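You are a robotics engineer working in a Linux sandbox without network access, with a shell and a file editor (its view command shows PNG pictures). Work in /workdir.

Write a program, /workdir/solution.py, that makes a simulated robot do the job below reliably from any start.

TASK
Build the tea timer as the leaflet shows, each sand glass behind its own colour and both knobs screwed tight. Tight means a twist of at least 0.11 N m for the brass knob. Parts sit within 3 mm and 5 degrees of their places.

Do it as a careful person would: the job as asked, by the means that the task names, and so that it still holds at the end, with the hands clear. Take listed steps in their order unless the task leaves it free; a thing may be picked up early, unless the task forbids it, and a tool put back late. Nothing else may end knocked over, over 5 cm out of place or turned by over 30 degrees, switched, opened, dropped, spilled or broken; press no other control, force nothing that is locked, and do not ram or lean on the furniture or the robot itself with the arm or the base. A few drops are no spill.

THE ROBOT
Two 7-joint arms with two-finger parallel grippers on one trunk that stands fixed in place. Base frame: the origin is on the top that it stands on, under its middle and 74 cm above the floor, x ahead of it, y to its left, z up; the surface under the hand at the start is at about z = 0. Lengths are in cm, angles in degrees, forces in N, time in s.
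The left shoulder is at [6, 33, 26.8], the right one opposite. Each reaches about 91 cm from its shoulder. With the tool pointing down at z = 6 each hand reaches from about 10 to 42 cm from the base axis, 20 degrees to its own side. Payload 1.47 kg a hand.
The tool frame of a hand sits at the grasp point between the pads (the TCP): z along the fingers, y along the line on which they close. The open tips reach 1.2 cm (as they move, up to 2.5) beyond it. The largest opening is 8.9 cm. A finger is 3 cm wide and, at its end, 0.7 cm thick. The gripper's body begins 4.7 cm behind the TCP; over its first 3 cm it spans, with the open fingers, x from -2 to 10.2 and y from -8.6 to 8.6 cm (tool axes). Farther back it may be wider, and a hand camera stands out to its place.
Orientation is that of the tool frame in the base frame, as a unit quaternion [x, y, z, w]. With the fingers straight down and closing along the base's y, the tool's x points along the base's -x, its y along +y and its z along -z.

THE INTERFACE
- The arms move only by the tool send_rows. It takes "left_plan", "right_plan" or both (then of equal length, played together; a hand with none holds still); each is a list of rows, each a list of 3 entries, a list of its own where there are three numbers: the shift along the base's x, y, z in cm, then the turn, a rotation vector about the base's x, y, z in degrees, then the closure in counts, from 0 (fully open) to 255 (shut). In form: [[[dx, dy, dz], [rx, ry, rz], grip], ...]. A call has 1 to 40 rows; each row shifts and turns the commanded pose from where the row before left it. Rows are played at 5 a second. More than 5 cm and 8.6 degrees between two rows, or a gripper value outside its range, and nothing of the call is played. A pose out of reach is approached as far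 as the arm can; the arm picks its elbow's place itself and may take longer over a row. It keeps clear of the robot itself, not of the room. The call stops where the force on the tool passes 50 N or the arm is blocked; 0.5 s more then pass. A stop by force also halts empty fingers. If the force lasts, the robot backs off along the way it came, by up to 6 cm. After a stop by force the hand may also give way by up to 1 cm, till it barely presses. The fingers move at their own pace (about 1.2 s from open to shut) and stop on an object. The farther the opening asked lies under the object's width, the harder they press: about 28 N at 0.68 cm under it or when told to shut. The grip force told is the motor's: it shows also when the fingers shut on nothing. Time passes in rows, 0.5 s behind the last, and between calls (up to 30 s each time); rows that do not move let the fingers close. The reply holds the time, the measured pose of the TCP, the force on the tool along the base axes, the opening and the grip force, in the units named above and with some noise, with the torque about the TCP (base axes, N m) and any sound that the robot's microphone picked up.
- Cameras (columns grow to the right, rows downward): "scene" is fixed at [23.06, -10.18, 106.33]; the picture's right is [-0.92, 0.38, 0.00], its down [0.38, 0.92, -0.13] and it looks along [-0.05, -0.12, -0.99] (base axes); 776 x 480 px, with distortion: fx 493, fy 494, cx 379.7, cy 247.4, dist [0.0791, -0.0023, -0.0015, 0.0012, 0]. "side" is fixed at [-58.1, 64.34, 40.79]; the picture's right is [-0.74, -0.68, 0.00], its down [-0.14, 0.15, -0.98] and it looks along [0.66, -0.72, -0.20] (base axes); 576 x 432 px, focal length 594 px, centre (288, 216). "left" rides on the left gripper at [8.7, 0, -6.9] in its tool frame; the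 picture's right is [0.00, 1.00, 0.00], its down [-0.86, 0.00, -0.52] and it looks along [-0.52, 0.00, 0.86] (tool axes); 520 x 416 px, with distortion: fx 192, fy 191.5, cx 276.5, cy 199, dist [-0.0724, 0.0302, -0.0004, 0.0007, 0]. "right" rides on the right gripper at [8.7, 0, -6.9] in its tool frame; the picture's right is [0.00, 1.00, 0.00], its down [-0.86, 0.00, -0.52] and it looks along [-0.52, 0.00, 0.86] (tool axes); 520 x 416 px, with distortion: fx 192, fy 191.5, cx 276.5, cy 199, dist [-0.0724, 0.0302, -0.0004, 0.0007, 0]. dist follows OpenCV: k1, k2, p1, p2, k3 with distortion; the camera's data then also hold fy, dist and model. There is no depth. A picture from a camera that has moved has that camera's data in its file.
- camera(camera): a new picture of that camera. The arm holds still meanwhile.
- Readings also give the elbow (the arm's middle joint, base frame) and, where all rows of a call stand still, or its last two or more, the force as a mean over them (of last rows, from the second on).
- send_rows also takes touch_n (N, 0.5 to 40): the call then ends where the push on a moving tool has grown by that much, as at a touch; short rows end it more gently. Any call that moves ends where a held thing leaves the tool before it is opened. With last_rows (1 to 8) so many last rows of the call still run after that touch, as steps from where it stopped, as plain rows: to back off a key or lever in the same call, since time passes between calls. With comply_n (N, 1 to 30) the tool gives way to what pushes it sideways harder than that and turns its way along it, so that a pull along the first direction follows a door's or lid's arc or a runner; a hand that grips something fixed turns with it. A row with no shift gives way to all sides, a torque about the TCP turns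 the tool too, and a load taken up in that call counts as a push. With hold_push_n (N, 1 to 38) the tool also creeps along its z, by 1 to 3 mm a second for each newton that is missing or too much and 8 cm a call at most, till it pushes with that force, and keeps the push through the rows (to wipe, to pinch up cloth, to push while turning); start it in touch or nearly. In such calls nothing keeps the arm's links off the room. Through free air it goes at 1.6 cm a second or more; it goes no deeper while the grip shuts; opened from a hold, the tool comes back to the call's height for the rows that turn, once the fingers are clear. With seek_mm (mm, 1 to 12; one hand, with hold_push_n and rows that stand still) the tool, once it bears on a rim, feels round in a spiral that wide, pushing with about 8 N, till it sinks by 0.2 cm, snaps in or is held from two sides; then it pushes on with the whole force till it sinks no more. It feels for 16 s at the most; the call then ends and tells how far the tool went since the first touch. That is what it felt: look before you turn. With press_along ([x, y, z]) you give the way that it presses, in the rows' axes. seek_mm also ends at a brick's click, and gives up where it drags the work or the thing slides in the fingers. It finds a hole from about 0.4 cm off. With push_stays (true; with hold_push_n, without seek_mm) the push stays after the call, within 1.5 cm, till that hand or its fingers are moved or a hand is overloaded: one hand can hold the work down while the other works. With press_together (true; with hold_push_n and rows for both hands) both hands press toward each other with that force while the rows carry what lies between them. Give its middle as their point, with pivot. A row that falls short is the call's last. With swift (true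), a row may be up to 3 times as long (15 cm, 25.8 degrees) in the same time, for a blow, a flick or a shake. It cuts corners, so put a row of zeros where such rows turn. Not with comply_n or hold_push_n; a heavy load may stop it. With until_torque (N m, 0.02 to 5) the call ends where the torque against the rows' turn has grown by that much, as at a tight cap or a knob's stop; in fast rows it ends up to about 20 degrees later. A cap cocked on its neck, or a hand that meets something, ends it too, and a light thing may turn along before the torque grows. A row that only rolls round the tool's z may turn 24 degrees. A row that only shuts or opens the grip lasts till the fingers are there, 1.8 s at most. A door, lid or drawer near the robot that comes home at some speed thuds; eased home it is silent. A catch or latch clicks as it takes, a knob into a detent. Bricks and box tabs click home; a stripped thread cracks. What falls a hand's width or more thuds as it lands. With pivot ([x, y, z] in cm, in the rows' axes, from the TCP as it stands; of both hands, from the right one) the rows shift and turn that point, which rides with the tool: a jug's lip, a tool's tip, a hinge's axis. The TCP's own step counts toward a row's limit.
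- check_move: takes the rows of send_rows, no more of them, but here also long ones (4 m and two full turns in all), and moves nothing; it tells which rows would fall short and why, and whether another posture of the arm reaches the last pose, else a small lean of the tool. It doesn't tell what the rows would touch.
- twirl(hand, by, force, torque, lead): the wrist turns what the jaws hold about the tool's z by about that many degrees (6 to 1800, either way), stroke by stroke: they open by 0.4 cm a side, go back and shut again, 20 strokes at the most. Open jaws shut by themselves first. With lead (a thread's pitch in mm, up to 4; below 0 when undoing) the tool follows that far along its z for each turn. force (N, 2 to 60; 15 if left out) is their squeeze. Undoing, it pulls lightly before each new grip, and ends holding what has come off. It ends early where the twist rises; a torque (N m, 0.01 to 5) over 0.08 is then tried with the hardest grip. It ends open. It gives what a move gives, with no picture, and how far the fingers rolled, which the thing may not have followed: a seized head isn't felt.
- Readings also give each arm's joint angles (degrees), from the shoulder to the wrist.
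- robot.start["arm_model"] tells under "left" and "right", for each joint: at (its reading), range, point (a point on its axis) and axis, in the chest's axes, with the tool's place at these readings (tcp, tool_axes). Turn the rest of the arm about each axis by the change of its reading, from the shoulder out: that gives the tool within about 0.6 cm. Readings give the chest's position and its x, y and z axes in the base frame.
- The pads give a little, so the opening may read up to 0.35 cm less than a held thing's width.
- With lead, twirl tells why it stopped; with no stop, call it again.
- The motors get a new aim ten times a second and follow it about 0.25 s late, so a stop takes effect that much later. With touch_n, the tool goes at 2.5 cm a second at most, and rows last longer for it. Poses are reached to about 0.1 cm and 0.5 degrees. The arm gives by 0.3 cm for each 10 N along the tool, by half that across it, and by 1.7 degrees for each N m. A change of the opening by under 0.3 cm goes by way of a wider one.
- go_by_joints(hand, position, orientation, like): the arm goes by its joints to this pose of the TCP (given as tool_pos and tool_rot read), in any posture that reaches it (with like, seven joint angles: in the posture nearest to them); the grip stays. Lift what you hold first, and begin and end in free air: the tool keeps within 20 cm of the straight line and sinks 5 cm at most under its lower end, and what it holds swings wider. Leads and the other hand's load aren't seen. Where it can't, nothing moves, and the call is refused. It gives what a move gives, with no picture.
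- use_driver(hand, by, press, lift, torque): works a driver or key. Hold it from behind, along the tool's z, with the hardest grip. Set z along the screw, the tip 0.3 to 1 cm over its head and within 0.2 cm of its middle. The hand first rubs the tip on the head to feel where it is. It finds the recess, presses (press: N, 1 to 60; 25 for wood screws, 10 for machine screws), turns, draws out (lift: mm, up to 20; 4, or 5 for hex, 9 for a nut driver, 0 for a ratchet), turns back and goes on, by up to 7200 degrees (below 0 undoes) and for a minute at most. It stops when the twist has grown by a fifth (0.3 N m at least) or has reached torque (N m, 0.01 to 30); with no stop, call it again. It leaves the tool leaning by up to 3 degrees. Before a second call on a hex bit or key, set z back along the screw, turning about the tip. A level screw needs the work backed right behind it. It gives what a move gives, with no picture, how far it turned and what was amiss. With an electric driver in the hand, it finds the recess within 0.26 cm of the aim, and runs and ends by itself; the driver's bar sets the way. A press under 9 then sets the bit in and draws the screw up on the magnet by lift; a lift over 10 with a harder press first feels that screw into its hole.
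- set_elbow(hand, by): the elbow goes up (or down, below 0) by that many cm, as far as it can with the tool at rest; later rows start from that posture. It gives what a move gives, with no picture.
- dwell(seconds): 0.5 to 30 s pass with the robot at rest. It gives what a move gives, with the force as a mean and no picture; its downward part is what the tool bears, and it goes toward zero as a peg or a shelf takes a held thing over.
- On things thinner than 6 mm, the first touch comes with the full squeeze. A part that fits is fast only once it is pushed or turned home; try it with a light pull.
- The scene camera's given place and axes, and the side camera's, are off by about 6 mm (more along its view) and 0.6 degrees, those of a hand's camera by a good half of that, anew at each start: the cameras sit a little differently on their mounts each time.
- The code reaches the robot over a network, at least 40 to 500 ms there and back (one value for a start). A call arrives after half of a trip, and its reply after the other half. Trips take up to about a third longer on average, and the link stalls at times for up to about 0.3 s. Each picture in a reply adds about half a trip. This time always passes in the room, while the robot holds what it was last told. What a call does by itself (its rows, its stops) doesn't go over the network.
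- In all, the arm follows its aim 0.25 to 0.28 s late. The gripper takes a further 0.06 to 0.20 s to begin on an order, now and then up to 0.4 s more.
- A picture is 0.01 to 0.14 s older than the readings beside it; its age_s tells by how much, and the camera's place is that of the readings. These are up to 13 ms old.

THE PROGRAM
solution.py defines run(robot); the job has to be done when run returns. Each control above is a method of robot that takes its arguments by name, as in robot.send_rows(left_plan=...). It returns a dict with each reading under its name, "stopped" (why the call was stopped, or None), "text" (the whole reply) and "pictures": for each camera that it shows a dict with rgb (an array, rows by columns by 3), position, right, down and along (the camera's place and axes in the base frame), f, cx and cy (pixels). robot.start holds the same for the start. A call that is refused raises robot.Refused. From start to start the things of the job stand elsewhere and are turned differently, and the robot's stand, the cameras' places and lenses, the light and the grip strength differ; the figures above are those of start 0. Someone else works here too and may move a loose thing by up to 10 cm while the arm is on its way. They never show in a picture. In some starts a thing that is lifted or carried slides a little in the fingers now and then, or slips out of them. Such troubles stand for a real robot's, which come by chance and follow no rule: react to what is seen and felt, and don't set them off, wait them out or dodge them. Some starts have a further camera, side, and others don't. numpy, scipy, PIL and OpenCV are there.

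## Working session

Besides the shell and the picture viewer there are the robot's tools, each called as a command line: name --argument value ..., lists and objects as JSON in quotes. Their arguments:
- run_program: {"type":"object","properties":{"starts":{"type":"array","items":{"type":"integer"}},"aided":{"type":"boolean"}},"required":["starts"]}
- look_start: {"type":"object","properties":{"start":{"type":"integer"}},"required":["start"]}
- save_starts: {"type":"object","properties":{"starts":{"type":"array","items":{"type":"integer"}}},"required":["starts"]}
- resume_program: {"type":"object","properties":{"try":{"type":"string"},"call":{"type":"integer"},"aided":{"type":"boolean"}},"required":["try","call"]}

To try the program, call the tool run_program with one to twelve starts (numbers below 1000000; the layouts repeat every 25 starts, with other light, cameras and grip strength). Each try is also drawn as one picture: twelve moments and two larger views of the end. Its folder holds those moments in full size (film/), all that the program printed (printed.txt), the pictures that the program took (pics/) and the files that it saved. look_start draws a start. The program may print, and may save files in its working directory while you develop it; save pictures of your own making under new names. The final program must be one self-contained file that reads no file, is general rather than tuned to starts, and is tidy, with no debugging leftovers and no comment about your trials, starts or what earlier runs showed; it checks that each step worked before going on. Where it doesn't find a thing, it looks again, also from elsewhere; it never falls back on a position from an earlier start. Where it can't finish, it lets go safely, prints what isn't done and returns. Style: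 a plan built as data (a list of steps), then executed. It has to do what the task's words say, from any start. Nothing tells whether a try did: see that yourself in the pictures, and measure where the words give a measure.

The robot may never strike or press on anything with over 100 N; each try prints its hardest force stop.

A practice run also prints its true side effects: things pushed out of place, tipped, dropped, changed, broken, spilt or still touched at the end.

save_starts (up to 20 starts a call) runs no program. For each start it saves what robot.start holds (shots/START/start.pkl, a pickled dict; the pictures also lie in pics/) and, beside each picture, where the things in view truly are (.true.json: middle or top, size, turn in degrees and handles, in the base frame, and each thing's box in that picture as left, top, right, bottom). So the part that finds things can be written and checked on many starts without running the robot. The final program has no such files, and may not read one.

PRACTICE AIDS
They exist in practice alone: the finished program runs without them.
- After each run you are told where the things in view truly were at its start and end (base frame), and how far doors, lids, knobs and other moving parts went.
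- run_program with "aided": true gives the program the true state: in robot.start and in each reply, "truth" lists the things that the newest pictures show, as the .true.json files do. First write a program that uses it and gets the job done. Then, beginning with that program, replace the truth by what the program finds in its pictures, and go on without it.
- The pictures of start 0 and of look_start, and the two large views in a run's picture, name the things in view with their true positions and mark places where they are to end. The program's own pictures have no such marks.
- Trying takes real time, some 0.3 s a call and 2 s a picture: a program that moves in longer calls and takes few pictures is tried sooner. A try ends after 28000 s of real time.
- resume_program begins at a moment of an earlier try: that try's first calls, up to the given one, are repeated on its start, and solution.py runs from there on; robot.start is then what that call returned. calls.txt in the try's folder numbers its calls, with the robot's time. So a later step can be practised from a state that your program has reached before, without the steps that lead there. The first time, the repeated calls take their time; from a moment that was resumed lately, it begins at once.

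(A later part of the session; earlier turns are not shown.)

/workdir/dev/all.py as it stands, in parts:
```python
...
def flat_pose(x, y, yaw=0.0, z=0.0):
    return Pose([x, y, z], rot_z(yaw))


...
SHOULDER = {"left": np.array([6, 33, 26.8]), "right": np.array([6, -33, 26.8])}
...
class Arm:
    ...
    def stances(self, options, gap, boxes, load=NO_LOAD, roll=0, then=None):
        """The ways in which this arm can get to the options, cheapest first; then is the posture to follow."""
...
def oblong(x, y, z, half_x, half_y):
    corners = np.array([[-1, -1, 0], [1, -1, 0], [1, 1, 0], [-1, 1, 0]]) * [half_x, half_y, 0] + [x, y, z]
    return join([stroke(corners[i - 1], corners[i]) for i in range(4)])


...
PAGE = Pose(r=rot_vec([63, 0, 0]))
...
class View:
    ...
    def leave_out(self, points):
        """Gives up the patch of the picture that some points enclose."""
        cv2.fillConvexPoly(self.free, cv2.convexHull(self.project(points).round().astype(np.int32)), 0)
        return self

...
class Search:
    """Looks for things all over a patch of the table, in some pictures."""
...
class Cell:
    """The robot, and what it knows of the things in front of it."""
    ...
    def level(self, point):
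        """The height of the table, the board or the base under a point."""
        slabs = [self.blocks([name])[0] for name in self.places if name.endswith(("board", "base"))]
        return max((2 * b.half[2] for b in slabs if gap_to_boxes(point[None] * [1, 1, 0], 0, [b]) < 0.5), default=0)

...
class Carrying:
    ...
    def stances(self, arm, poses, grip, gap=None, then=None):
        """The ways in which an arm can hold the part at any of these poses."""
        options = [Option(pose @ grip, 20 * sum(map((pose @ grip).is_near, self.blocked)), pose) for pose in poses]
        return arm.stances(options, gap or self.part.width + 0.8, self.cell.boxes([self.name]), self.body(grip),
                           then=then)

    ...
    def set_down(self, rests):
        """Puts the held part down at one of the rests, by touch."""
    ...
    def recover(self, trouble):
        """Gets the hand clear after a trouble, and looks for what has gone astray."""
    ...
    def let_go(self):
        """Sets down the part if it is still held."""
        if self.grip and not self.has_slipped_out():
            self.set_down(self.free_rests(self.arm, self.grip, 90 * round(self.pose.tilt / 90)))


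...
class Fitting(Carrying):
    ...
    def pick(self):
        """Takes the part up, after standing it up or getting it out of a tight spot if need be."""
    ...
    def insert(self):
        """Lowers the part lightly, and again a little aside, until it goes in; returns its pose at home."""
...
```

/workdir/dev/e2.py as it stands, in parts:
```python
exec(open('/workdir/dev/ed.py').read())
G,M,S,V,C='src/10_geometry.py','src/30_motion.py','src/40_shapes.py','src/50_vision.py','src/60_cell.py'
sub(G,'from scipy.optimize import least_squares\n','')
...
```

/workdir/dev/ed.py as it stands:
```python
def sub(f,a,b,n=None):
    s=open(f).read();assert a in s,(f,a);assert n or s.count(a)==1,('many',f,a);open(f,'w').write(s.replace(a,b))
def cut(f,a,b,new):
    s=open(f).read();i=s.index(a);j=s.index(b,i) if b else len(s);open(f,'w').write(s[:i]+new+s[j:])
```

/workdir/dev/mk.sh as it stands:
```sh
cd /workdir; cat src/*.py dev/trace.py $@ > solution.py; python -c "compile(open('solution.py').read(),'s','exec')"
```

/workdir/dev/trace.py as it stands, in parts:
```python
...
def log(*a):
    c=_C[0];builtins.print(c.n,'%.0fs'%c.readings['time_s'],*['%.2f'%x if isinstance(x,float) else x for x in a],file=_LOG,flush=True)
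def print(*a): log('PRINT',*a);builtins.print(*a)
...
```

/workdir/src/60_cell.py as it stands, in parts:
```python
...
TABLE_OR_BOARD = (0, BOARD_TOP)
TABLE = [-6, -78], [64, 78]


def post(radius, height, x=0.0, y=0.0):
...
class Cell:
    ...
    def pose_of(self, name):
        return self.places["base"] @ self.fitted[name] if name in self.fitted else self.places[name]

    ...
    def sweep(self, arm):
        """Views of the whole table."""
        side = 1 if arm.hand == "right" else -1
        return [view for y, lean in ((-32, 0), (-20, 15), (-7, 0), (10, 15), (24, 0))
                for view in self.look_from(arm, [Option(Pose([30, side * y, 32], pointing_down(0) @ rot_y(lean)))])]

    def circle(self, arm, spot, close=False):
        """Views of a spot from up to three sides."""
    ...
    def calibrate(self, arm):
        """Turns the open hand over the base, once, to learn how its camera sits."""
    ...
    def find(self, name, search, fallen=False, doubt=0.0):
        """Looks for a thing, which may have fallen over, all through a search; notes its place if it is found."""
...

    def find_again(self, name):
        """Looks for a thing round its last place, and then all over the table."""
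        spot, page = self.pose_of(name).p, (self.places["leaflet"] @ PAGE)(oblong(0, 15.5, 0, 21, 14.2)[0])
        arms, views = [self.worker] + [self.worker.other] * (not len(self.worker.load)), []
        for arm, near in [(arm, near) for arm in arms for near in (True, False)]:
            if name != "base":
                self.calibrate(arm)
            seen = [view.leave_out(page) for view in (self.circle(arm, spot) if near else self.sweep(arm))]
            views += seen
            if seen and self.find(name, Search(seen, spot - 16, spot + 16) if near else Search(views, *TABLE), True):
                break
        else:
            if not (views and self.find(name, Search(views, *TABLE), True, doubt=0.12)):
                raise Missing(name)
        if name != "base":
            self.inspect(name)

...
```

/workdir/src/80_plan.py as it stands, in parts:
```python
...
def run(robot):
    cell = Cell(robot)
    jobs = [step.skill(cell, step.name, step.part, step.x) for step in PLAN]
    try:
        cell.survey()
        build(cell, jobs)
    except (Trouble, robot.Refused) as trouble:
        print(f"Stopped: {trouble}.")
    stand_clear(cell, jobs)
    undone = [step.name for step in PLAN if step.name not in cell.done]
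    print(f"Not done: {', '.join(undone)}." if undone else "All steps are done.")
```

```bash
cd /workdir && cat src/30_motion.py; cat dev/trace.py; cat dev/sum.sh dev/dr.sh dev/lg.sh
```

```text
# ---------------------------------------------------------------------------- moving an arm

SELF_GAP, ARM_GAP, LINK_GAP, TRAVEL_GAP = 2.3, 3.5, 2.0, 2.5
CARRY_HEIGHT, STAGE_HEIGHT, FLIP_HEIGHT = 26.0, 30.0, 38.0
NO_LOAD = np.zeros((0, 4))
MAST = [
    box(Pose(), [0, 0, 0], [0, 0, 3.5], 4.9),
    box(Pose(), [-2.5, 0, 10], [9.2, 2.4, 0.9], 0.5),
    box(Pose([0, 0, 10], rot_y(-10)), [0, 0, 30], [0, 0, 30], 2.3),
    box(Pose(), [-11, 0, 76], [2, 4, 3], 5.0),
]

# A way to act at a spot: the tool's pose there, what that choice costs, and a note for the chooser.
Option = namedtuple("Option", "pose cost note", defaults=(0.0, None))
# How an arm gets to an option: by its joints to a roomy stage, and from there by straight moves.
Stance = namedtuple("Stance", "cost option stage joints")


class Arm:
    """One arm: its readings, the pose it was last told, and moves that keep clear of the room."""

    def __init__(self, cell, hand):
        self.cell, self.hand = cell, hand
        self.aim = self.pose
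        self.closure = 0
        self.load = NO_LOAD
        self.random = np.random.default_rng(0)

    def reading(self, name):
        return np.array(self.cell.readings[f"{self.hand}_{name}"], float)

    @property
    def pose(self):
        return Pose(self.reading("tool_pos"), Rotation.from_quat(self.reading("tool_rot")).as_matrix())

    @property
    def joints(self):
        return self.reading("joint angles")

    @property
    def gap(self):
        return float(self.reading("finger_gap"))

    @property
    def other(self):
        return self.cell.arms["left" if self.hand == "right" else "right"]

    def spheres(self, joints):
        """Centres and radii of spheres round the whole arm in a posture."""
        hand = coarse(hand_spheres(FULL_GAP))
        links, at_tool = arm_spheres(self.hand, joints, hand)
        return (np.vstack([COLUMN[:, :3] + SHOULDER[self.hand], links, at_tool]),
                np.concatenate([COLUMN[:, 3], LINK_RADII, hand[:, 3]]))

    def rest_joints(self):
        """The posture in which this arm waits while the other one works."""
        room = self.cell.walls()[1 if self.hand == "left" else 2] - 12 - abs(SHOULDER[self.hand][1])
        outward = min(math.degrees(math.asin(np.clip(room / 32, 0, 1))), 45)
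        return np.array([-outward, -33, 0, 124, 0, 89, -outward])

    # ---- straight moves

    def send(self, rows, **options):
        plan = [[list(map(float, shift)), list(map(float, turn)), self.closure] for shift, turn in rows]
        return self.cell.call("send_rows", **{f"{self.hand}_plan": plan}, **options)

    def rows(self, goals, step, turn_step, start=None):
        rows, at = [], start or self.aim
        for goal in goals:
            shift, turn = goal.p - at.p, turn_of(goal.r @ at.r.T)
            count = math.ceil(max(norm(shift) / step, norm(turn) / turn_step) - 1e-3)
            rows += [(shift / count, turn / count) for _ in range(count)]
            at = goal
        return rows

    def move(self, *goals, step=3.0, turn_step=8.0, **options):
        """Moves the tool straight through the goals; tells whether a touch or twist ended the move."""
        rows = self.rows(goals, step, turn_step)
        line = [self.aim, *goals][-2:]
        for first in range(0, len(rows), 40):
            reply = self.send(rows[first:first + 40], **options)
            if reply["stopped"] or "out of reach" in reply["text"]:
                self.aim = self.pose
                if "asked" not in (reply["stopped"] or ""):
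                    raise Trouble(f"the {self.hand} arm's move ended early: {reply['stopped'] or 'out of reach'}")
                along = unit(line[1].p - line[0].p)
                on_line = line[0].p + along * (along @ (self.aim.p - line[0].p))
                if norm(turn_of(line[0].r @ line[1].r.T)) < 0.1:
                    self.aim = Pose(on_line, line[1].r)
                return True
        self.aim = goals[-1]
        return False

    def true_up(self):
        """Brings the aim nearer to where the tool really is; for use in free air."""
        self.aim = self.aim.shifted(0.3 * (self.pose.p - self.aim.p))

    def can_move(self, *goals):
        plan = [[shift.tolist(), turn.tolist(), self.closure] for shift, turn in self.rows(goals, 100, 90)]
        return not plan or "fall short" not in self.cell.call("check_move", **{f"{self.hand}_plan": plan})["text"]

    def set_gap(self, gap):
        closure = int(np.clip(round(255 * (1 - gap / FULL_GAP)), 0, 255))
        if closure != self.closure or (closure < 255 and abs(self.gap - gap) > 0.3):
            self.closure = closure
            self.send([STILL])

    def force(self):
        """The mean force on the resting tool."""
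        self.send([STILL] * 4)
        return self.reading("mean force")

    # ---- clearance

    def gaps(self, joints, hand, boxes, other):
        """The room that postures leave: to the robot itself, links to things, hand to things, other arm, walls."""
        links, at_tool = arm_spheres(self.hand, joints, hand)
        whole, radii = np.concatenate([links, at_tool], -2), np.concatenate([LINK_RADII, hand[:, 3]])
        far, far_radii = whole[..., WRIST_SPHERES, :], radii[WRIST_SPHERES]
        own = [gap_between(far, far_radii, COLUMN[:, :3] + at, COLUMN[:, 3]) for at in SHOULDER.values()]
        own.append(gap_between(far, far_radii, links[..., SHOULDER_SPHERES, :], LINK_RADII[SHOULDER_SPHERES]))
        own.append(gap_between(at_tool, hand[:, 3], links[..., FOREARM_SPHERES, :], LINK_RADII[FOREARM_SPHERES]))
        walls = self.cell.walls() - whole @ np.array([X, Y, -Y]).T - radii[:, None]
        return np.stack([np.min(own, 0) - SELF_GAP,
                         gap_to_boxes(links, LINK_RADII, boxes + MAST) - LINK_GAP,
                         gap_to_boxes(at_tool, hand[:, 3], boxes + MAST),
                         gap_between(whole, radii, *other) - ARM_GAP,
                         walls.min((-1, -2)) + 2], -1)

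    def clear_for(self, goals, skip=()):
        """Through how many of the goals the tool can move straight while the arm keeps clear of the room."""
        hand, boxes = np.vstack([coarse(hand_spheres(self.gap)), self.load]), self.cell.boxes(skip)
        other, joints = self.other.spheres(self.other.joints), self.joints[None]
        allowed = np.minimum(self.gaps(joints, hand, boxes, other) - 0.1, [0, 0, 1, 0, 0])
        for count, (at, goal) in enumerate(zip([self.aim, *goals], goals)):
            for shift, turn in self.rows([goal], 2, 8, at):
                at = Pose(at.p + shift, rot_vec(turn) @ at.r)
                joints, miss = follow(self.hand, joints, at.p, at.r)
                if (self.gaps(joints, hand, boxes, other) < allowed).any() or joint_room(joints) < 3 or miss > 0.1:
                    return count
        return len(goals)

    def is_clear(self, goal):
        return self.clear_for([goal]) == 1 and self.can_move(goal)

    # ---- choosing a posture

    def stage(self, pose):
        """The nearest pose above this one with room to turn in, away from the shoulders and the mast."""
        p = pose.at_height(max(pose.p[2], STAGE_HEIGHT)).p
        for post, least in ((0 * X, 21), (SHOULDER[self.other.hand], 27), (SHOULDER[self.hand], 25)):
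            out = (p - post) * [1, 1, 0]
            p = p + unit(out) * max(least - norm(out), 0)
        return Pose(p, pose.r)

    def stances(self, options, gap, boxes, load=NO_LOAD, roll=0, then=None):
        """The ways in which this arm can get to the options, cheapest first; then is the posture to follow."""
        hand, other = hand_spheres(gap), self.other.spheres(self.other.rest_joints())
        found = []
        for option in options:
            pose, stage = option.pose, self.stage(option.pose)
            above = pose.at_height(max(pose.p[2], CARRY_HEIGHT)).p
            track = np.vstack([np.linspace(pose.p, above, 21), np.linspace(above, stage.p, 6)[1:]])
            hand_gap = gap_to_boxes(hand[:, :3] @ pose.r.T + track[:, None], hand[:, 3], boxes + MAST).min()
            joints = postures(self.hand, pose) if hand_gap > 0.05 else []
            if not len(joints):
                continue
            cost = self.posture_cost(joints, roll) + travel_cost(joints, self.joints)
            if then is not None:
                cost += 6 * np.round(np.abs(joints[:, 4] - then[4]) / 180)
            order = np.argsort(cost)
            family = np.round(joints[order, 4] / 180)
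            order = np.concatenate([order[family == f][:8:2] for f in (-1, 0, 1)])
            joints, cost = joints[order], cost[order]
            worst = np.zeros(len(joints))
            for place in track[::5]:
                joints, miss = follow(self.hand, joints, place, pose.r)
                gaps = self.gaps(joints, np.vstack([coarse(hand), load]), boxes, other)[:, [0, 1, 3, 4]]
                spare = np.min([gaps.min(1), (joint_room(joints) - 3) / 3, (joints[:, 3] - 40) / 5], 0)
                worst = np.maximum(worst, np.where((spare < 0) | (miss > 0.1), np.inf, np.maximum(2.5 - spare, 0)))
            cost = cost + 1.5 * worst + option.cost + 6 * max(0.0, 0.8 - hand_gap)
            best = int(np.argmin(cost))
            if np.isfinite(cost[best]):
                found.append(Stance(float(cost[best]), option, stage, joints[best]))
        return sorted(found, key=lambda stance: stance.cost)

    def posture_cost(self, joints, roll):
        points, axes = chain(self.hand, joints)
        return (4 * axes[3][:, 2, 1] ** 2 + (joints[:, 2] / 90) ** 2 + 0.7 * (np.abs(joints[:, 4]) > 90)
                + np.maximum(42 - points[1][:, 2], 0) / 5 + np.maximum(np.abs(joints[:, 6]) + roll - 155, 0) / 8)

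    # ---- going by the joints

    def route(self, goal):
        """Postures that lead to the goal by straight joint moves with room to spare, or None."""
        start, boxes, other = self.joints, self.cell.boxes(), self.other.spheres(self.other.joints)
        hand = np.vstack([coarse(hand_spheres(self.gap)), self.load])
        allowed = np.minimum(self.gaps(np.array([start, goal]), hand, boxes, other).min(0) - 0.3,
                             [1, 1, TRAVEL_GAP, 1, 2])

        def clear(a, b):
            steps = np.linspace(a, b, int(np.abs(b - a).max() / 5) + 3)
            return bool((self.gaps(steps, hand, boxes, other) >= allowed).all())

        if clear(start, goal):
            return [goal]
        ends = []
        for joints in (start, goal):
            pose, raised = tool_pose(self.hand, joints), joints[None]
            outward = (pose.p - SHOULDER[self.hand]) * [1, 1, 0]
            shift = max(FLIP_HEIGHT - pose.p[2], 0) * Z + unit(outward) * np.clip(norm(outward), 26, 45) - outward
            for part in np.linspace(0.2, 1, 5):
                raised, _ = follow(self.hand, raised, pose.p + part * shift, pose.r)
            ends.append(raised[0] if joint_room(raised[0]) > 2 and clear(joints, raised[0]) else joints)
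        for attempt in range(200):
            via = ends[0] + self.random.uniform(0, 1, 7) * (ends[1] - ends[0])
            via = np.clip(via + self.random.normal(0, attempt / 5, 7), JOINT_MIN + 5, JOINT_MAX - 5)
            path = [start, *ends, goal] if attempt == 0 else [start, ends[0], via, ends[1], goal]
            if all(clear(a, b) for a, b in zip(path[1:-2], path[2:-1])):
                for i in range(len(path) - 2, 0, -1):
                    if clear(path[i - 1], path[i + 1]):
                        del path[i]
                return path[1:]
        return None

    def swing(self, goal, pose=None):
        """A straight joint move, cut into legs along which the tool keeps near the straight line."""
        steps = np.linspace(self.joints, goal, 15)
        track = chain(self.hand, steps)[0][3]
        if (norm(track - np.linspace(track[0], track[-1], 15)).max() < 14
                and track[:, 2].min() > min(track[0, 2], track[-1, 2]) - 3):
            end = pose or tool_pose(self.hand, goal)
            try:
                reply = self.cell.call("go_by_joints", hand=self.hand, position=end.p.tolist(), like=goal.tolist(),
                                       orientation=Rotation.from_matrix(end.r).as_quat().tolist())
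            except self.cell.robot.Refused:
                if np.abs(goal - self.joints).max() < 25:
                    return False
            else:
                self.aim = self.pose if reply["stopped"] or norm(end.p - self.pose.p) > 0.5 else end
                if reply["stopped"]:
                    raise Trouble(f"the {self.hand} arm was stopped on its way: {reply['stopped']}")
                return np.abs(goal - self.joints).max() < 30
        return self.swing(steps[7]) and self.swing(goal, pose)

    def withdraw(self):
        """Goes straight up, and on to where there is room to turn."""
        above = self.aim.at_height(max(self.aim.p[2], CARRY_HEIGHT))
        self.move(above)
        if norm(self.stage(above).p - above.p) > 0.5 and self.is_clear(self.stage(above)):
            self.move(self.stage(above))

    def travel(self, joints, pose=None):
        """Goes through free air to a posture; tells whether it got there."""
        if np.abs(joints - self.joints).max() < 3 and pose is None:
            return True
        self.withdraw()
        path = self.route(joints)
        return path is not None and all(self.swing(via) for via in path[:-1]) and self.swing(joints, pose)

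    def take_up(self, stances):
        """Sends the other arm to rest and goes above the first of the stances that can be had, if any."""
        self.cell.worker = self
        self.other.travel(self.other.rest_joints())
        for stance in stances[:6]:
            pose = stance.option.pose
            above = pose.at_height(max(pose.p[2], CARRY_HEIGHT))
            if self.travel(stance.joints, stance.stage) and self.can_move(above, pose):
                self.move(above)
                return stance.option
        return None




# ======================= development trace (not part of the final program)
import pickle,time,traceback,builtins
np.set_printoptions(precision=2,suppress=True,linewidth=200)
_LOG=open('log.txt','w');_PICS=[];_STATE={};_C=[None]
def log(*a):
    c=_C[0];builtins.print(c.n,'%.0fs'%c.readings['time_s'],*['%.2f'%x if isinstance(x,float) else x for x in a],file=_LOG,flush=True)
def print(*a): log('PRINT',*a);builtins.print(*a)
_TN={'base':'timer base','top bar':'top bar','leaflet':'tea timer leaflet','large board':'spindle board','small board':'sand glass board'}
def _tn(name): return _TN.get(name) or ('spindle' if 'spindle' in name else 'brass knob' if 'knob' in name else name.replace(' ',' sand '))
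def _mid(name): return [0,9.65,13.25] if name=='leaflet' else [0,0,6.3 if name=='base' else KINDS[name].blocks[0].pose.p[2]]
def terr(name,pose):
    T=[t for t in _C[0].T if t['name']==_tn(name)]
    if not T: return ''
    t=min(T,key=lambda t:norm(pose(_mid(name))-t['centre']))
    return 'T-est %s tilt %s'%(np.array(t['centre'])-pose(_mid(name)),t.get('tilt'))+(' yaw %.1f'%wrap(t['yaw']-pose.yaw) if name=='base' else '')
_init,_call,_look,_confirm,_find=Cell.__init__,Cell.call,Cell.look,Cell.confirm,Cell.find
def _i(s,robot): s.n=0;s.T=robot.start.get('truth',[]);_C[0]=s;_init(s,robot)
def _c(s,name,**k):
    s.n+=1
    q0=s.arms[k['hand']].joints if name=='go_by_joints' else None
    try: r=_call(s,name,**k)
    except s.robot.Refused as e: s.n-=1;log('REFUSED',name,str(e)[:40],q0 is not None and (q0.round(),np.round(k['like'])));raise
    if q0 is not None and (r['stopped'] or np.abs(s.arms[k['hand']].joints-k['like']).max()>10): log('JOINTS',k['hand'],q0.round(),np.round(k['like']),s.arms[k['hand']].joints.round(),s.arms[k['hand']].pose.p)
    s.T=r.get('truth',s.T)
    extra=[l[:110] for l in r['text'].split('\n') if not l.startswith(('left_','right_','time_s','chest','left joints allow','right joints allow','taken','head pan','every row','truth','stops so far')) and 'asked' not in l]
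    if extra: log(name,extra)
    return r
def _l(s,arm,*a,**k):
    v=_look(s,arm,*a,**k);p=dict(v.picture);p['png']=cv2.imencode('.png',p.pop('rgb'))[1]
    _PICS.append(dict(n=s.n,tag=traceback.extract_stack()[-2].name,hand=arm.hand,pic=p,tool=(v.tool.p,v.tool.r),gap=arm.gap,truth=s.T,state=_state(s)));return v
def _pr(p): return None if p is None else (p.p,p.r)
def _state(s): return dict(places={k:_pr(p) for k,p in s.places.items()},fitted={k:_pr(p) for k,p in s.fitted.items()},lenses={h:(_pr(l.mount),l.table,l.calibrated) for h,l in s.lenses.items()},done=set(s.done),aims={h:(_pr(a.aim),a.closure) for h,a in s.arms.items()},holders=[(_pr(b.pose),b.half,b.rounding) for b in s.holders],worker=s.worker.hand,readings={k:v for k,v in s.readings.items() if k.startswith(('left_','right_','time'))})
def _cf(s,name,views,*a,**k):
    old=s.places[name];r=_confirm(s,name,views,*a,**k);p=s.places[name]
    log('confirm',name,r,np.ravel(likeness(s.shape_of(name,p),p,views)),'d',(p.p-old.p)[:2],'%.1f'%wrap(p.yaw-old.yaw),terr(name,p));return r
def _f(s,name,search,*a,**k):
    r=_find(s,name,search,*a,**k);p=s.places.get(name)
    if not r or s.holders: log('find',name,r,*([np.ravel(likeness(s.shape_of(name,p),p,search.views)),p.p,p.tilt,terr(name,p)] if r else []))
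    return r
Cell.__init__,Cell.call,Cell.look,Cell.confirm,Cell.find=_i,_c,_l,_cf,_f
Carrying.note=lambda s,*a: log(s.name,*a,terr(s.name,s.pose) if s.grip else '')
_cg=Carrying.choose_grip
def _g(s,*a,**k):
    _STATE[s.cell.n]=dict(_state(s.cell),name=s.name);t=time.process_time();r=_cg(s,*a,**k)
    if not r: log('===== none',s.name,'cpu %.0f'%(time.process_time()-t));return r
    log('=====',s.name,r[0].hand,'lean %.0f'%(180-r[1].tilt),r[1].p,r[2][0].cost,r[2][0].joints.round(),'cpu %.0f'%(time.process_time()-t));return r
Carrying.choose_grip=_g
_run=run
def run(robot):
    try: _run(robot)
    except Exception: log('EXC',traceback.format_exc()[-700:])
    finally:
        log('end');pickle.dump(_PICS,open('pics.pkl','wb'));pickle.dump(_STATE,open('state.pkl','wb'))
_rec=Carrying.recover
def _r(s,*a,**k):
    try: return _rec(s,*a,**k)
    finally: log('truth',[(t['centre'],t.get('tilt')) for t in s.cell.T if t['name']==_tn(s.name)])
Carrying.recover=_r
_ins=Cell.inspect
def _in(s,name):
    _ins(s,name);p=s.places[name];log('inspect',name,middle(name,p),p.tilt,heading(p.r[:,2]),terr(name,p))
Cell.inspect=_in
def restore(cell,st):
    cell.places={k:Pose(*p) for k,p in st['places'].items()};cell.fitted={k:Pose(*p) for k,p in st['fitted'].items()}
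    cell.done=set(st.get('done',cell.fitted))
    for h,(m,t,c) in st['lenses'].items(): l=cell.lenses[h];l.mount=m and Pose(*m);l.table=t;l.calibrated=c
    cell.holders=[Box(Pose(*p),h,r) for p,h,r in st['holders']];cell.worker=cell.arms[st['worker']]
    for h,a in cell.arms.items():
        if 'aims' in st: a.aim,a.closure=Pose(*st['aims'][h][0]),st['aims'][h][1]
        else: a.closure=int(round(255*max(1-a.gap/FULL_GAP,0)))
for d in /workdir/runs/$1*; do echo "== $(basename $d) $(tail -1 $d/log.txt) taps: $(grep " tap " $d/log.txt | awk '{print $3,$4}' | uniq -c | awk '{printf "%s ",$1}') pushes: $(grep " seated " $d/log.txt | awk '{print $3,$4}' | uniq -c | awk '{printf "%s ",$1}')"; grep "TROUBLE\|EXC\|Trouble\|Error\|PRINT\| find \| truth\|stopped\|false snug\|thud" $d/log.txt | grep -v "find base True" | cut -c1-150 | head -${2:-12}; done
for d in /workdir/runs/$1*; do echo == $d; grep "TROUBLE\|inspect\|=====\|find\|EXC\|stopped\|DROPPED\|truth" $d/log.txt | sed 's/  */ /g; s/top bar/B/; s/ glass//; s/first spindle/S/; s/\(lean [0-9]*\) .*cpu/\1 cpu/; s/ [0-9]*s / /; s/T-est//; s/\[ /[/g; s/\([^0-9]\)0\.\([0-9]\)/\1.\2/g' | grep -v "truth" | cut -c1-110; done
d=${1:-$(ls -d /workdir/runs/* | tail -1)}; [ -d $d ] || d=$(ls -d /workdir/runs/*$1 | tail -1); grep -v "confirm base True" $d/log.txt | sed 's/ glass//; s/ spindle/S/; s/ knob/K/; s/depth/d/; s/  */ /g; s/T-est//; s/\[ /[/g; s/ \]/]/g; s/\([^0-9]\)0\.\([0-9]\)/\1.\2/g' | cut -c1-${2:-140}
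```

```bash
cd /workdir && ls runs | tail -14; d=$(ls -d runs/037*230); sh dev/lg.sh $d 130 | tail -75 | head -50; cat dev/res1.py; cat dev/st.py; du -sh runs; df -h . | tail -1
```

```text
036_start177
036_start202
037_start225
037_start226
037_start230
037_start231
037_start232
037_start233
037_start235
037_start236
037_start237
037_start240
037_start241
037_start244
666 1079s find firstK True [.6 .74] [21.01 -56.26 2.2] .00  [-.51 -.64 -1.25] tilt 0
690 1110s inspect firstK [20.49 -56.88 1.85] .00 .00  [.01 -.02 .05] tilt 0
702 1126s top bar check [.7 .62] [0. .02 .06]  [-0. .03 .05] tilt 0
702 1126s truth [([-8.7, -40.9, 1.0], 180), ([20.5, -56.9, 1.9], 0)]
702 1126s ===== firstK right lean 0 [0. 0. 2.65] 3.90 [-54. -40. -3. 139. -2. 81. -71.] cpu 3
709 1139s confirm firstK True [.91 .99] d [.06 -.01] .0  [-.05 -.02 .05] tilt 0
721 1156s firstK in hand .80 .80 [.03 0. .1] [0. -0. -0.]  [-.03 -.03 .03] tilt 0
724 1159s firstK in hand .47 .48 [.03 -0. .02] [0. -0. 0.]  [-.05 .02 -.01] tilt 0
726 1164s firstK tap [0. 0.] d .39 at [-.02 .01]  [.03 -.02 .04] tilt 0
731 1171s firstK caught [-4.49 4.03]  [-.04 .05 .01] tilt 0
731 1171s firstK range 72 136  [-.04 .05 .01] tilt 0
739 1186s firstK check [.87 1.] [0. .01 -.04]  [-.09 .04 -.15] tilt 0
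739 1186s firstK turning 2.56 right .00 
750 1202s firstK range 104 104 
793 1363s firstK tight 10 1 True 27.7 
797 1371s firstK tight 11 2 True 28.4 
803 1377s firstK check [.9 1.] [-.01 .05 .06]  [-.06 .02 0.] tilt 0
803 1377s ===== secondK right lean 0 [0. 0. 2.65] 3.82 [-53. -39. -5. 139. -3. 80. -71.] cpu 3
812 1391s confirm secondK False [-0. 0.] d [0. 0.] .0  [5.33 27.34 10.75] tilt 0
812 1391s TROUBLE the secondK isn't where it should be
827 1409s find secondK False
843 1425s find secondK False
873 1468s find secondK False
873 1468s find secondK False
873 1468s truth [([-8.7, -40.9, 1.0], 180), ([25.7, -29.9, 12.6], 0)]
873 1468s TROUBLE the secondK isn't where it should be
899 1509s JOINTS left [-59. -43. 26. 67. 164. 49. -76.] [-101. -69. 27. 69. 170. 94. -66.] [-80. -54. 49. 67. 136. 83. -83.] [35.3
899 1509s find secondK False
909 1523s find secondK False
925 1540s find secondK False
925 1540s find secondK False
925 1540s truth [([-8.7, -40.9, 1.0], 180), ([25.7, -29.9, 12.6], 0)]
925 1540s TROUBLE the secondK isn't where it should be
938 1559s find secondK False
954 1577s find secondK False
984 1621s find secondK False
984 1621s find secondK False
984 1621s truth [([-8.7, -40.9, 1.0], 180), ([25.7, -29.9, 12.6], 0)]
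984 1621s TROUBLE the secondK isn't where it should be
1009 1662s JOINTS left [-22. -12. 28. 53. 161. -37. -49.] [-67. -34. 37. 50. 165. -13. -22.] [-67. -35. 39. 51. 153. -13. -11.] [3
1016 1672s find secondK False
1029 1692s find secondK False
1045 1708s find secondK False
1045 1708s find secondK False
1045 1708s truth [([-8.7, -40.9, 1.0], 180), ([25.7, -29.9, 12.6], 0)]
1045 1708s TROUBLE the secondK isn't where it should be
1058 1728s find secondK False
1074 1744s find secondK False
1104 1789s find secondK False
1104 1789s find secondK False
def _survey(cell):
    restore(cell,ST);cell.find_again(ST['name'])
Cell.survey=_survey
# usage: st.py run [call] -> lists choose_grip states or writes dev/state_x.py
import sys,pickle,base64
S=pickle.load(open('/workdir/runs/%s/state.pkl'%sys.argv[1],'rb'))
if len(sys.argv)<3: print([(n,s['name']) for n,s in S.items()])
else: open('/workdir/dev/state_x.py','w').write('import base64\nST=pickle.loads(base64.b64decode(%r))\n'%base64.b64encode(pickle.dumps(S[int(sys.argv[2])])))
2.9G	runs
/dev/vda        252G  4.4G   77G   6% /
```

```bash
cd /workdir && sed -n '/^class Search/,$p' src/50_vision.py; sed -n 1,40p src/10_geometry.py; cat dev/ed.py
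```

```text
class Search:
    """Looks for things all over a patch of the table, in some pictures."""
    STEP = 0.3

    def __init__(self, views, low, high):
        self.views, self.layers = views, {}
        self.grid = np.stack(np.meshgrid(*(np.arange(a, b, self.STEP) for a, b in zip(low[:2], high[:2])), [0.0],
                                         indexing="ij"), -1)[:, :, 0]

    def layer(self, stuff, z):
        """How much each place at one height looks like some stuff, over all pictures."""
        if (stuff, z) not in self.layers:
            total, weights = 0, 0.1
            for view in self.views:
                pixels = view.project(self.grid + z * Z)
                weight = sample(view.free, pixels) * view.weight(self.grid + z * Z)
                total, weights = total + weight * sample(view.stuff[stuff], pixels), weights + weight
            self.layers[stuff, z] = (total / weights).astype(np.float32)
        return self.layers[stuff, z]

    def guesses(self, shape, rests, count):
        """The poses, each one of the rests moved along the table, at which the shape's colours fit best."""
        best, which = np.full(self.grid.shape[:2], -9, np.float32), np.zeros(self.grid.shape[:2], int)
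        for i, rest in enumerate(rests):
            score = np.zeros_like(best)
            for stuff, weight, marks in shape.marks:
                for x, y, z in rest(marks):
                    shift = np.array([[1, 0, -y / self.STEP], [0, 1, -x / self.STEP]])
                    score += weight / len(marks) * cv2.warpAffine(self.layer(stuff, round(z / 0.3) * 0.3), shift,
                                                                  best.shape[::-1])
            which[score > best] = i
            best = np.maximum(best, score)
        peaks = np.argwhere(best >= np.maximum(cv2.dilate(best, np.ones((9, 9))), 0.15))
        peaks = sorted(map(tuple, peaks), key=lambda peak: -best[peak])[:count]
        return [rests[which[peak]].shifted(self.grid[peak]) for peak in peaks]

    def find(self, shape, rest, headings, count=6):
        """Scores and poses of what may be this shape, resting in this way at any of the headings."""
        turns = np.linspace(-0.6, 0.6, 5) * headings.step if len(headings) > 1 else [0]
        return [settle(shape, [Pose(guess.p, rot_z(turn) @ guess.r) for turn in turns], self.views,
                       lattice(0.6, 0.6, 0, 0.15))
                for guess in self.guesses(shape, [flat_pose(0, 0, yaw) @ rest for yaw in headings], count)]


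"""Builds the tea timer: three sand glasses, two spindles, the top bar and two brass knobs.

Lengths are in cm, angles in degrees, forces in N; places are in the robot's base frame.
"""
import math
from collections import Counter, namedtuple
from contextlib import suppress
from functools import partial

import cv2
import numpy as np
from scipy.spatial.transform import Rotation

# ---------------------------------------------------------------------------- geometry

X, Y, Z = np.eye(3)


class Trouble(Exception):
    """A step didn't go as it should."""


class Missing(Trouble):
    """A thing isn't where it was thought to be."""

    def __init__(self, name):
        super().__init__(f"the {name} isn't where it should be")
        self.name = name


def rot_z(angle):
    a = np.radians(np.asarray(angle, float))
    m = np.zeros(a.shape + (3, 3))
    m[..., 0, 0] = m[..., 1, 1] = np.cos(a)
    m[..., 1, 0], m[..., 0, 1], m[..., 2, 2] = np.sin(a), -np.sin(a), 1
    return m


def rot_y(angle):
    a = np.radians(np.asarray(angle, float))
def sub(f,a,b,n=None):
    s=open(f).read();assert a in s,(f,a);assert n or s.count(a)==1,('many',f,a);open(f,'w').write(s.replace(a,b))
def cut(f,a,b,new):
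    s=open(f).read();i=s.index(a);j=s.index(b,i) if b else len(s);open(f,'w').write(s[:i]+new+s[j:])
```

```bash
cd /workdir && cp -r src dev/src_037 && python - <<'P'
import sys; sys.path.insert(0,'dev')
from ed import *
f='src/60_cell.py'
sub(f,'TABLE = [-6, -78], [64, 78]\n','TABLE = [-6, -78], [64, 78]\nNOOKS = [-12, -12, 0], [-10, 14, 0]    # spots behind an arm\'s foot, from there\n')
cut(f,'    def find_again(','        else:\n            if not (views and','''    def find_again(self, name):
        """Looks for a thing round its last place, then all over the table, and then behind the arms."""
        page = (self.places["leaflet"] @ PAGE)(oblong(0, 15.5, 0, 21, 14.2)[0])
        arms, views = [self.worker] + [self.worker.other] * (not len(self.worker.load)), []
        tours = [(arm, spot) for arm in arms for spot in (self.pose_of(name).p, None)]
        tours += [(arm, np.array([x, np.sign(SHOULDER[arm.hand][1]) * y, 0])) for arm in arms[::-1] for x, y in NOOKS]
        for arm, spot in tours:
            if name != "base":
                self.calibrate(arm)
            seen = [view.leave_out(page) for view in (self.sweep(arm) if spot is None else self.circle(arm, spot))]
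            views += seen
            search = Search(views, *TABLE) if spot is None else Search(seen, spot - 16, spot + 16)
            if seen and self.find(name, search, True):
                break
''')
sub(f,"NOOKS = [-12, -12, 0], [-10, 14, 0]    # spots behind an arm's foot, from there\n","NOOKS = (-6, 45), (-4, 19)    # on either side of the foot of an arm, and behind it\n")
f='src/80_plan.py'
sub(f,'''    except (Trouble, robot.Refused) as trouble:
        print(f"Stopped: {trouble}.")''','''    except Exception as trouble:
        log("EXC", traceback.format_exc()[-500:])
        print(f"Stopped: {trouble}.")''')
P
python dev/st.py 037_start230; python dev/st.py 037_start230 803; sh dev/mk.sh dev/state_x.py dev/res1.py; sed -n 800,806p runs/037_start230/calls.txt | cut -c1-150
```

```text
[(38, 'green glass'), (82, 'red glass'), (116, 'yellow glass'), (150, 'first spindle'), (222, 'first spindle'), (283, 'first spindle'), (331, 'first spindle'), (421, 'first spindle'), (456, 'second spindle'), (519, 'top bar'), (585, 'top bar'), (636, 'first knob'), (702, 'first knob'), (803, 'second knob')]
800 1375.0 s send_rows
801 1376.3 s send_rows
802 1377.3 s send_rows
803 1377.6 s camera
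804 1381.9 s send_rows
805 1382.2 s check_move
806 1383.6 s send_rows
```

resume_program --try "037_start230" --call 803 --aided true

```text
start 230: the program ran to its end; ended at 2114 s after 370 calls; force stops 0; side effects: none; picture: runs/038_start230/film.png
truly, at the start (base frame, cm): timer base middle [22.8, -22.3, 6.3], turned 115.0 degrees; green sand glass middle [15.4, -2.2, 6.0], turned -176.0 degrees; red sand glass middle [23.0, 3.9, 6.0], turned -176.0 degrees; yellow sand glass middle [14.6, 8.8, 6.0], turned -176.0 degrees; top bar middle [16.7, -48.9, 2.5], turned -105.0 degrees; spindle middle [29.9, -46.3, 5.2], turned 165.0 degrees; spindle middle [26.7, -57.9, 5.2], turned 165.0 degrees; brass knob middle [24.9, -43.7, 1.9], turned 144.0 degrees; brass knob middle [20.5, -56.9, 1.9], turned -82.0 degrees; tea timer leaflet middle [51.2, -19.1, 13.3], turned -87.0 degrees; sand glass board middle [18.5, 3.6, 0.9], turned -86.0 degrees; spindle board middle [22.5, -50.5, 1.5], turned -105.0 degrees
truly, at the end (base frame, cm): timer base middle [22.7, -22.4, 6.3], turned 115.0 degrees; green sand glass middle [23.9, -26.2, 6.5], turned 14.0 degrees; red sand glass middle [22.2, -22.7, 6.5], turned 149.0 degrees; yellow sand glass middle [20.4, -19.0, 6.5], turned 165.0 degrees; top bar middle [33.0, -27.5, 9.8], turned 16.0 degrees; spindle middle [29.3, -38.7, 1.4], turned -166.0 degrees; spindle middle [18.8, -15.4, 6.5], turned 15.0 degrees; brass knob middle [28.7, -53.0, 1.9], turned 135.0 degrees; brass knob middle [39.0, -31.0, 1.0], turned -67.0 degrees; spindle board middle [22.5, -50.4, 1.5], turned -105.0 degrees; sand glass board middle [18.5, 3.6, 0.9], turned -86.0 degrees
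Stopped: the left arm finds no way for the top bar.
Not done: top bar, first knob, second knob.
```

```bash
cd /workdir && sh dev/lg.sh runs/038_start230 150 | head -60; ls runs/038_start230; head -3 runs/038_start230/calls.txt
```

```text
12 1380s find secondK True [.86 .89] [25.65 -52.09 .9] .00  [-.05 -.01 .05] tilt 0
36 1412s inspect secondK [25.64 -52.1 1.85] .00 .00  [-.04 0. .05] tilt 0
36 1412s ===== secondK right lean 0 [0. 0. 2.65] 3.60 [-46. -41. 1. 140. 1. 81. -0.] cpu 3
45 1425s confirm secondK True [.77 1.] d [-.07 .05] .0  [.03 -.05 .05] tilt 0
53 1440s JOINTS right [-45. -41. 0. 140. 0. 81. 0.] [53. -46. 1. 143. 0. 83. 12.] [14. -44. 2. 141. 1. 83. 7.] [30.89 -25.72 30.07]
53 1440s go_by_joints ['heard: thud', 'stopped (right hand): the held thing left the tool; the commanded pose is now the measured one']
53 1440s TROUBLE the right arm was stopped on its way: stopped (right hand): the held thing left the tool; the commanded pose is now the measured one
66 1456s find secondK False
82 1472s find secondK True [.68 .92] [28.42 -53.43 .9] .00  [.28 .43 .05] tilt 87
107 1506s inspect secondK [28.73 -52.94 1.94] 90.00 32.45  [-.03 -.06 -.04] tilt 87
119 1522s top bar check [.38 .27] [.02 .01 -.34]  [10.83 -4.87 -1.45] tilt 10
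119 1522s firstK check [.17 .08] [-.01 0. .58]  [13.38 -1.15 -11.6] tilt 0
128 1534s find top bar False
144 1558s find top bar False
155 1595s find top bar True [.46 .53] [17.68 -8.49 3.49] 55.00  [15.34 -19.33 6.08] tilt 10
180 1639s inspect top bar [17.25 -7.3 1.68] 60.43 94.09  [15.75 -20.2 8.12] tilt 10
189 1661s find firstK False
213 1696s JOINTS left [58. 24. 17. 62. 159. -91. -107.] [18. 3. 16. 61. 158. -42. -75.] [29. 4. 4. 60. 160. -42. -76.] [56.77 9.31 64.88]
221 1706s find firstK True [.69 .91] [28.59 -52.16 2.2] .00  [.11 -.84 -1.25] tilt 87
249 1746s inspect firstK [28.7 -52.96 1.94] 90.00 39.40  [0. -.04 -.04] tilt 87
249 1746s truth [([28.7, -53.0, 1.9], 87), ([39.0, -31.0, 1.0], 0)]
249 1746s ===== top bar right lean 60 [8. .85 .88] 4.34 [109. -56. -29. 141. -23. 91. 88.] cpu 6
260 1774s confirm top bar False [.14 .34] d [0. 0.] .0  [15.75 -20.2 8.12] tilt 10
260 1774s TROUBLE the top bar isn't where it should be
275 1794s find top bar False
291 1818s find top bar False
302 1856s find top bar False
326 1899s JOINTS left [-57. -41. 22. 64. 165. 42. -80.] [-100. -67. 24. 67. 170. 86. -69.] [-79. -54. 45. 64. 139. 76. -85.] [32.96 -21.09 82.8]
326 1899s find top bar False
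344 1958s find top bar True [.5 .47] [7.15 11.93 3.49] 55.00  [25.52 -39.45 6.08] tilt 10
346 1968s inspect top bar [7.48 11.95 3.72] 55.00 3.66  [25.52 -39.45 6.08] tilt 10
346 1968s truth [([33.0, -27.5, 9.8], 10)]
346 1968s ===== top bar left lean 55 [2. .84 .99] 4.01 [143. -27. -46. 122. 160. -78. -163.] cpu 7
347 1999s TROUBLE the left arm finds no way for the top bar
349 2005s truth [([33.0, -27.5, 9.8], 10)]
349 2005s ===== top bar left lean 55 [2. .84 .99] 4.01 [143. -27. -46. 122. 160. -78. -163.] cpu 8
350 2015s TROUBLE the left arm finds no way for the top bar
353 2022s truth [([33.0, -27.5, 9.8], 10)]
353 2022s ===== top bar left lean 55 [2. .84 .99] 4.01 [143. -27. -46. 122. 160. -78. -163.] cpu 9
354 2032s TROUBLE the left arm finds no way for the top bar
356 2038s truth [([33.0, -27.5, 9.8], 10)]
356 2038s ===== top bar left lean 55 [2. .84 .99] 4.01 [143. -27. -46. 122. 160. -78. -163.] cpu 9
357 2048s TROUBLE the left arm finds no way for the top bar
359 2053s truth [([33.0, -27.5, 9.8], 10)]
359 2053s ===== top bar left lean 55 [2. .84 .99] 4.01 [143. -27. -46. 122. 160. -78. -163.] cpu 8
360 2063s TROUBLE the left arm finds no way for the top bar
362 2068s truth [([33.0, -27.5, 9.8], 10)]
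362 2068s ===== top bar left lean 55 [2. .84 .99] 4.01 [143. -27. -46. 122. 160. -78. -163.] cpu 9
363 2078s TROUBLE the left arm finds no way for the top bar
365 2084s truth [([33.0, -27.5, 9.8], 10)]
365 2084s ===== top bar left lean 55 [2. .84 .99] 4.01 [143. -27. -46. 122. 160. -78. -163.] cpu 9
366 2094s TROUBLE the left arm finds no way for the top bar
368 2100s truth [([33.0, -27.5, 9.8], 10)]
368 2100s ===== top bar left lean 55 [2. .84 .99] 4.01 [143. -27. -46. 122. 160. -78. -163.] cpu 9
369 2110s TROUBLE the left arm finds no way for the top bar
369 2110s EXC 1582, in pick
 self.rearrange()
 ~~~~~~~~~~~~~~^^
 File "solution.py", line 1470, in rearrange
 self.grasp(*choice)
calls.txt
film
film.png
log.txt
pics
pics.pkl
printed.txt
solution.py
state.pkl
1 0.9 s send_rows
2 2.3 s go_by_joints
3 5.8 s go_by_joints
```

View /workdir/runs/038_start230/film.png

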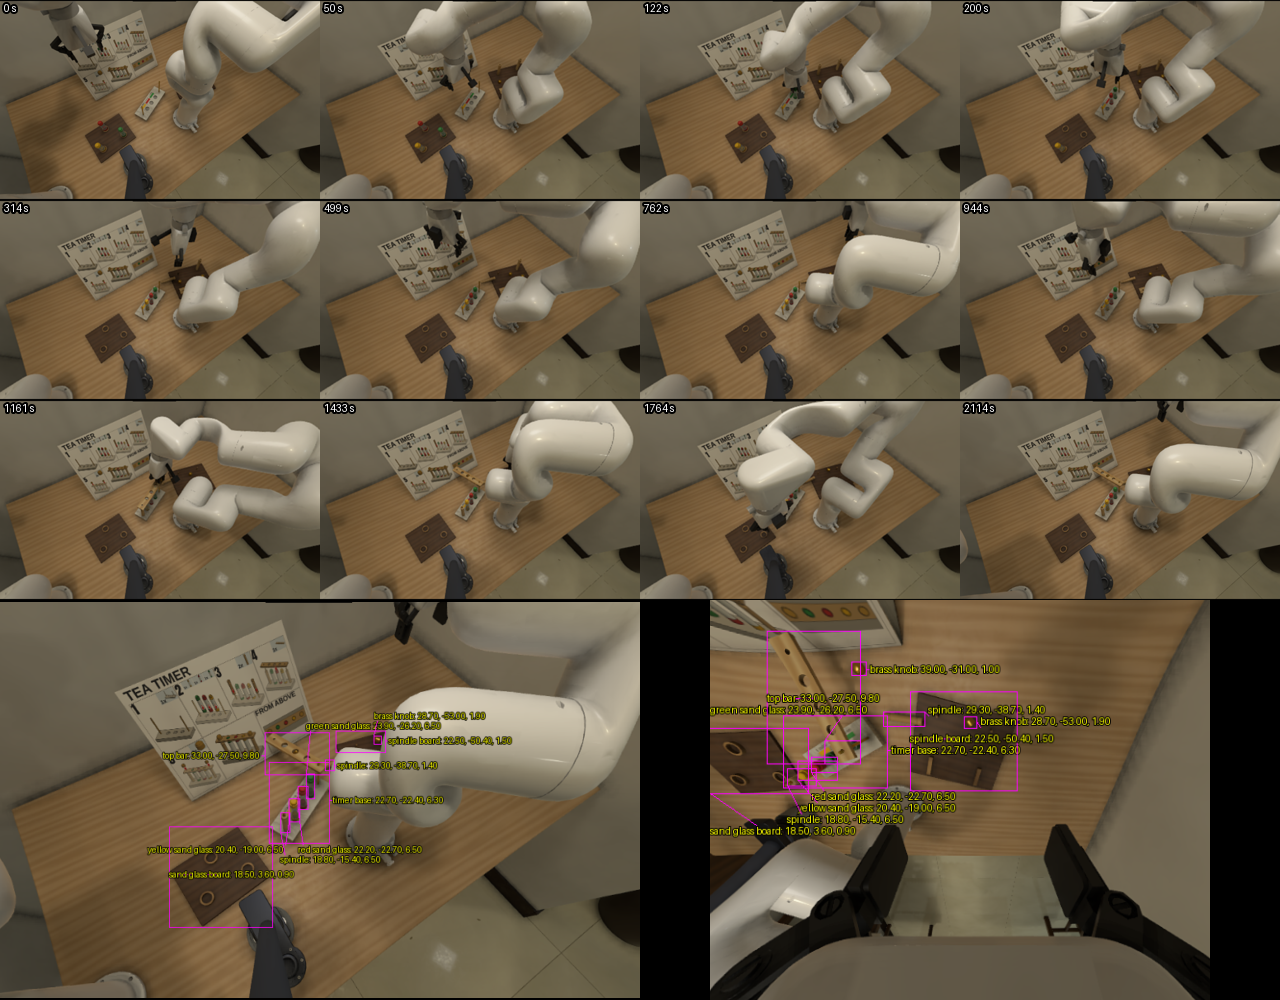

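```bash
cd /workdir && cat dev/exp15.py; cat dev/w.py; cat src/20_kinematics.py | head -60
```

```text
def build(cell,jobs):
    rng=np.random.default_rng(int(abs(cell.places['base'].p[1])*1000))
    def attempt(job,f):
        for rep in range(3):
          try: f();return True
          except Trouble as t:
            log('TROUBLE',t)
            try: job.recover(t)
            except Trouble as t: log('TROUBLE',t);return False
    for job in [jobs[i] for i in WHAT]:
        def drop():
            job.pick();arm=job.arm
            arm.move(arm.aim.at_height(rng.uniform(20,26)));p=arm.aim
            G=[Pose(p.p+rng.normal(0,SP,3)*[1,1,0],rot_vec(rng.normal(0,RO,3))@p.r) for _ in range(5)]
            arm.move(next(filter(arm.is_clear,G),p))
            arm.set_gap(arm.gap+rng.uniform(.4,.6));log('DROPPED');arm.set_gap(0);arm.move(p)
            job.recover(Trouble('x'))
        attempt(job,drop)
    for job in [jobs[i] for i in sorted(set(WHAT))]: attempt(job,lambda:(job.pick(),job.let_go()))
Cell.review_after_fall=lambda s:None
WHAT=[1,3,5,5];SP=3;RO=12
# ---------------------------------------------------------------------------- the arms' build

SHOULDER = {"left": np.array([6, 33, 26.8]), "right": np.array([6, -33, 26.8])}
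JOINT_SIGN = {"left": np.array([-1, 1, -1, 1, -1, 1, -1.0]), "right": np.ones(7)}
JOINT_MIN = np.array([-175, -116, -175, -3, -175, -95, -175.0])
JOINT_MAX = np.array([175, 118, 175, 181, 175, 178, 175.0])
UPPER_ARM = np.array([5.25, 0, 29.3])
FOREARM = np.array([-7.75, 0, 34.25])
WRIST_TO_TCP = np.array([-7.6, 0, 24.68])
FULL_GAP = 8.89
STILL = (0 * X, 0 * X)

COLUMN = np.array(beads([0, 0, -26], [0, 0, -18], 5.8, 4) + beads([0, 0, -15], [0, 0, 0], 4.9, 6))
# Spheres round the moving links: (0 shoulder, 1 elbow or 2 wrist; the joint they follow; spheres).
LINKS = [
    (0, 1, np.array(beads([0, 7.5, 0], [0, 7.5, 9], 5, 3) + beads([0, 3.5, 14], [0, 0, 19], 5, 2))),
    (1, 2, np.array(beads([-3, 0, -5], [0, 0, 0], 4.8, 2))),
    (1, 3, np.array(beads([0, -6.5, 0], [-6, -6, 7], 4.8, 3) + beads([-7.75, -1, 11], [-7.75, 0, 21], 4.5, 3))),
    (2, 4, np.array(beads([0, 2, -9], [0, 5.5, 0], 4, 3))),
    (2, 5, np.array([[0, 0, 0, 4.2]] + beads([-7.6, 0, 0], [-7.6, 0, 9.5], 4.1, 4))),
]
LINK_RADII = np.concatenate([spheres[:, 3] for _, _, spheres in LINKS])
SHOULDER_SPHERES, FOREARM_SPHERES, WRIST_SPHERES = slice(0, 5), slice(10, 14), slice(13, None)


def chain(hand, joints):
    """For any array of joint readings: shoulder, elbow, wrist and TCP, and the axes after each joint."""
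    q = np.asarray(joints, float) * JOINT_SIGN[hand]
    axes = [rot_z(q[..., 0])]
    for i in range(1, 7):
        axes.append(axes[-1] @ (rot_y(q[..., i]) if i % 2 else rot_z(q[..., i] + 180 * (i == 6))))
    elbow = SHOULDER[hand] + axes[2] @ UPPER_ARM
    wrist = elbow + axes[3] @ FOREARM
    return [SHOULDER[hand] + 0 * elbow, elbow, wrist, wrist + axes[5] @ WRIST_TO_TCP], axes


def tool_pose(hand, joints):
    points, axes = chain(hand, joints)
    return Pose(points[3], axes[6])


def postures(hand, pose):
    """The joint readings that reach a pose with the elbow forward, for every few degrees of the last joint."""
    q7 = np.arange(-168, 169, 6.0)
    r6 = pose.r @ rot_z(-180 - q7)
    seen = np.einsum("nji,nj->ni", r6, SHOULDER[hand] - pose.p + r6 @ WRIST_TO_TCP)
    a, b = norm(UPPER_ARM), norm(FOREARM)
    bend = (norm(seen) ** 2 - a * a - b * b) / (2 * a * b)
    q4 = np.degrees(np.arccos(np.clip(bend, -1, 1)) + math.acos(UPPER_ARM @ FOREARM / (a * b)))
    back = -(FOREARM + rot_y(-q4) @ UPPER_ARM)
    sine = -seen[:, 1] / np.where(np.abs(back[:, 0]) < 1e-6, 1e-6, back[:, 0])
    real = (np.abs(bend) < 1) & (np.abs(sine) <= 1)
    roll = np.degrees(np.arcsin(np.clip(sine, -1, 1)))
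    found = []
    for q5 in (roll, wrap(180 - roll)):
        q6 = wrap(np.degrees(np.arctan2(back[:, 0] * np.cos(np.radians(q5)), back[:, 2])
                             - np.arctan2(seen[:, 0], seen[:, 2])))
        r3 = r6 @ rot_y(-q6) @ rot_z(-q5) @ rot_y(-q4)
        q1 = np.degrees(np.arctan2(r3[:, 1, 2], r3[:, 0, 2]))
        q2 = np.degrees(np.arccos(np.clip(r3[:, 2, 2], -1, 1)))
```

```bash
cd /workdir && cat > dev/exp16.py <<'P'
def build(cell,jobs):
    rng=np.random.default_rng(int(abs(cell.places['base'].p[1])*1000))
    for job in (jobs[6],jobs[3]):
        try:
            old=cell.places[job.name]
            job.pick();arm=job.arm;s=np.sign(SHOULDER[arm.hand][1])
            for k in range(30):
                x,y=rng.uniform(-10,-2),s*rng.uniform(12,52)
                if cell.level(np.array([x,y,0]))>0: continue
                rests=[flat_pose(x,y,yaw) for yaw in range(0,360,30)]
                if job.stances(arm,rests,job.grip): break
            log('DROPPED at',x,y,k)
            job.set_down(rests)
            cell.places[job.name]=flat_pose(30,-20*s)
            cell.find_again(job.name)
            job.pick();job.let_go()
        except Trouble as t:
            log('TROUBLE',t)
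            with suppress(Trouble): job.recover(t)
Cell.review_after_fall=lambda s:None
P
sh dev/mk.sh dev/exp16.py
```

```text
(no output)
```

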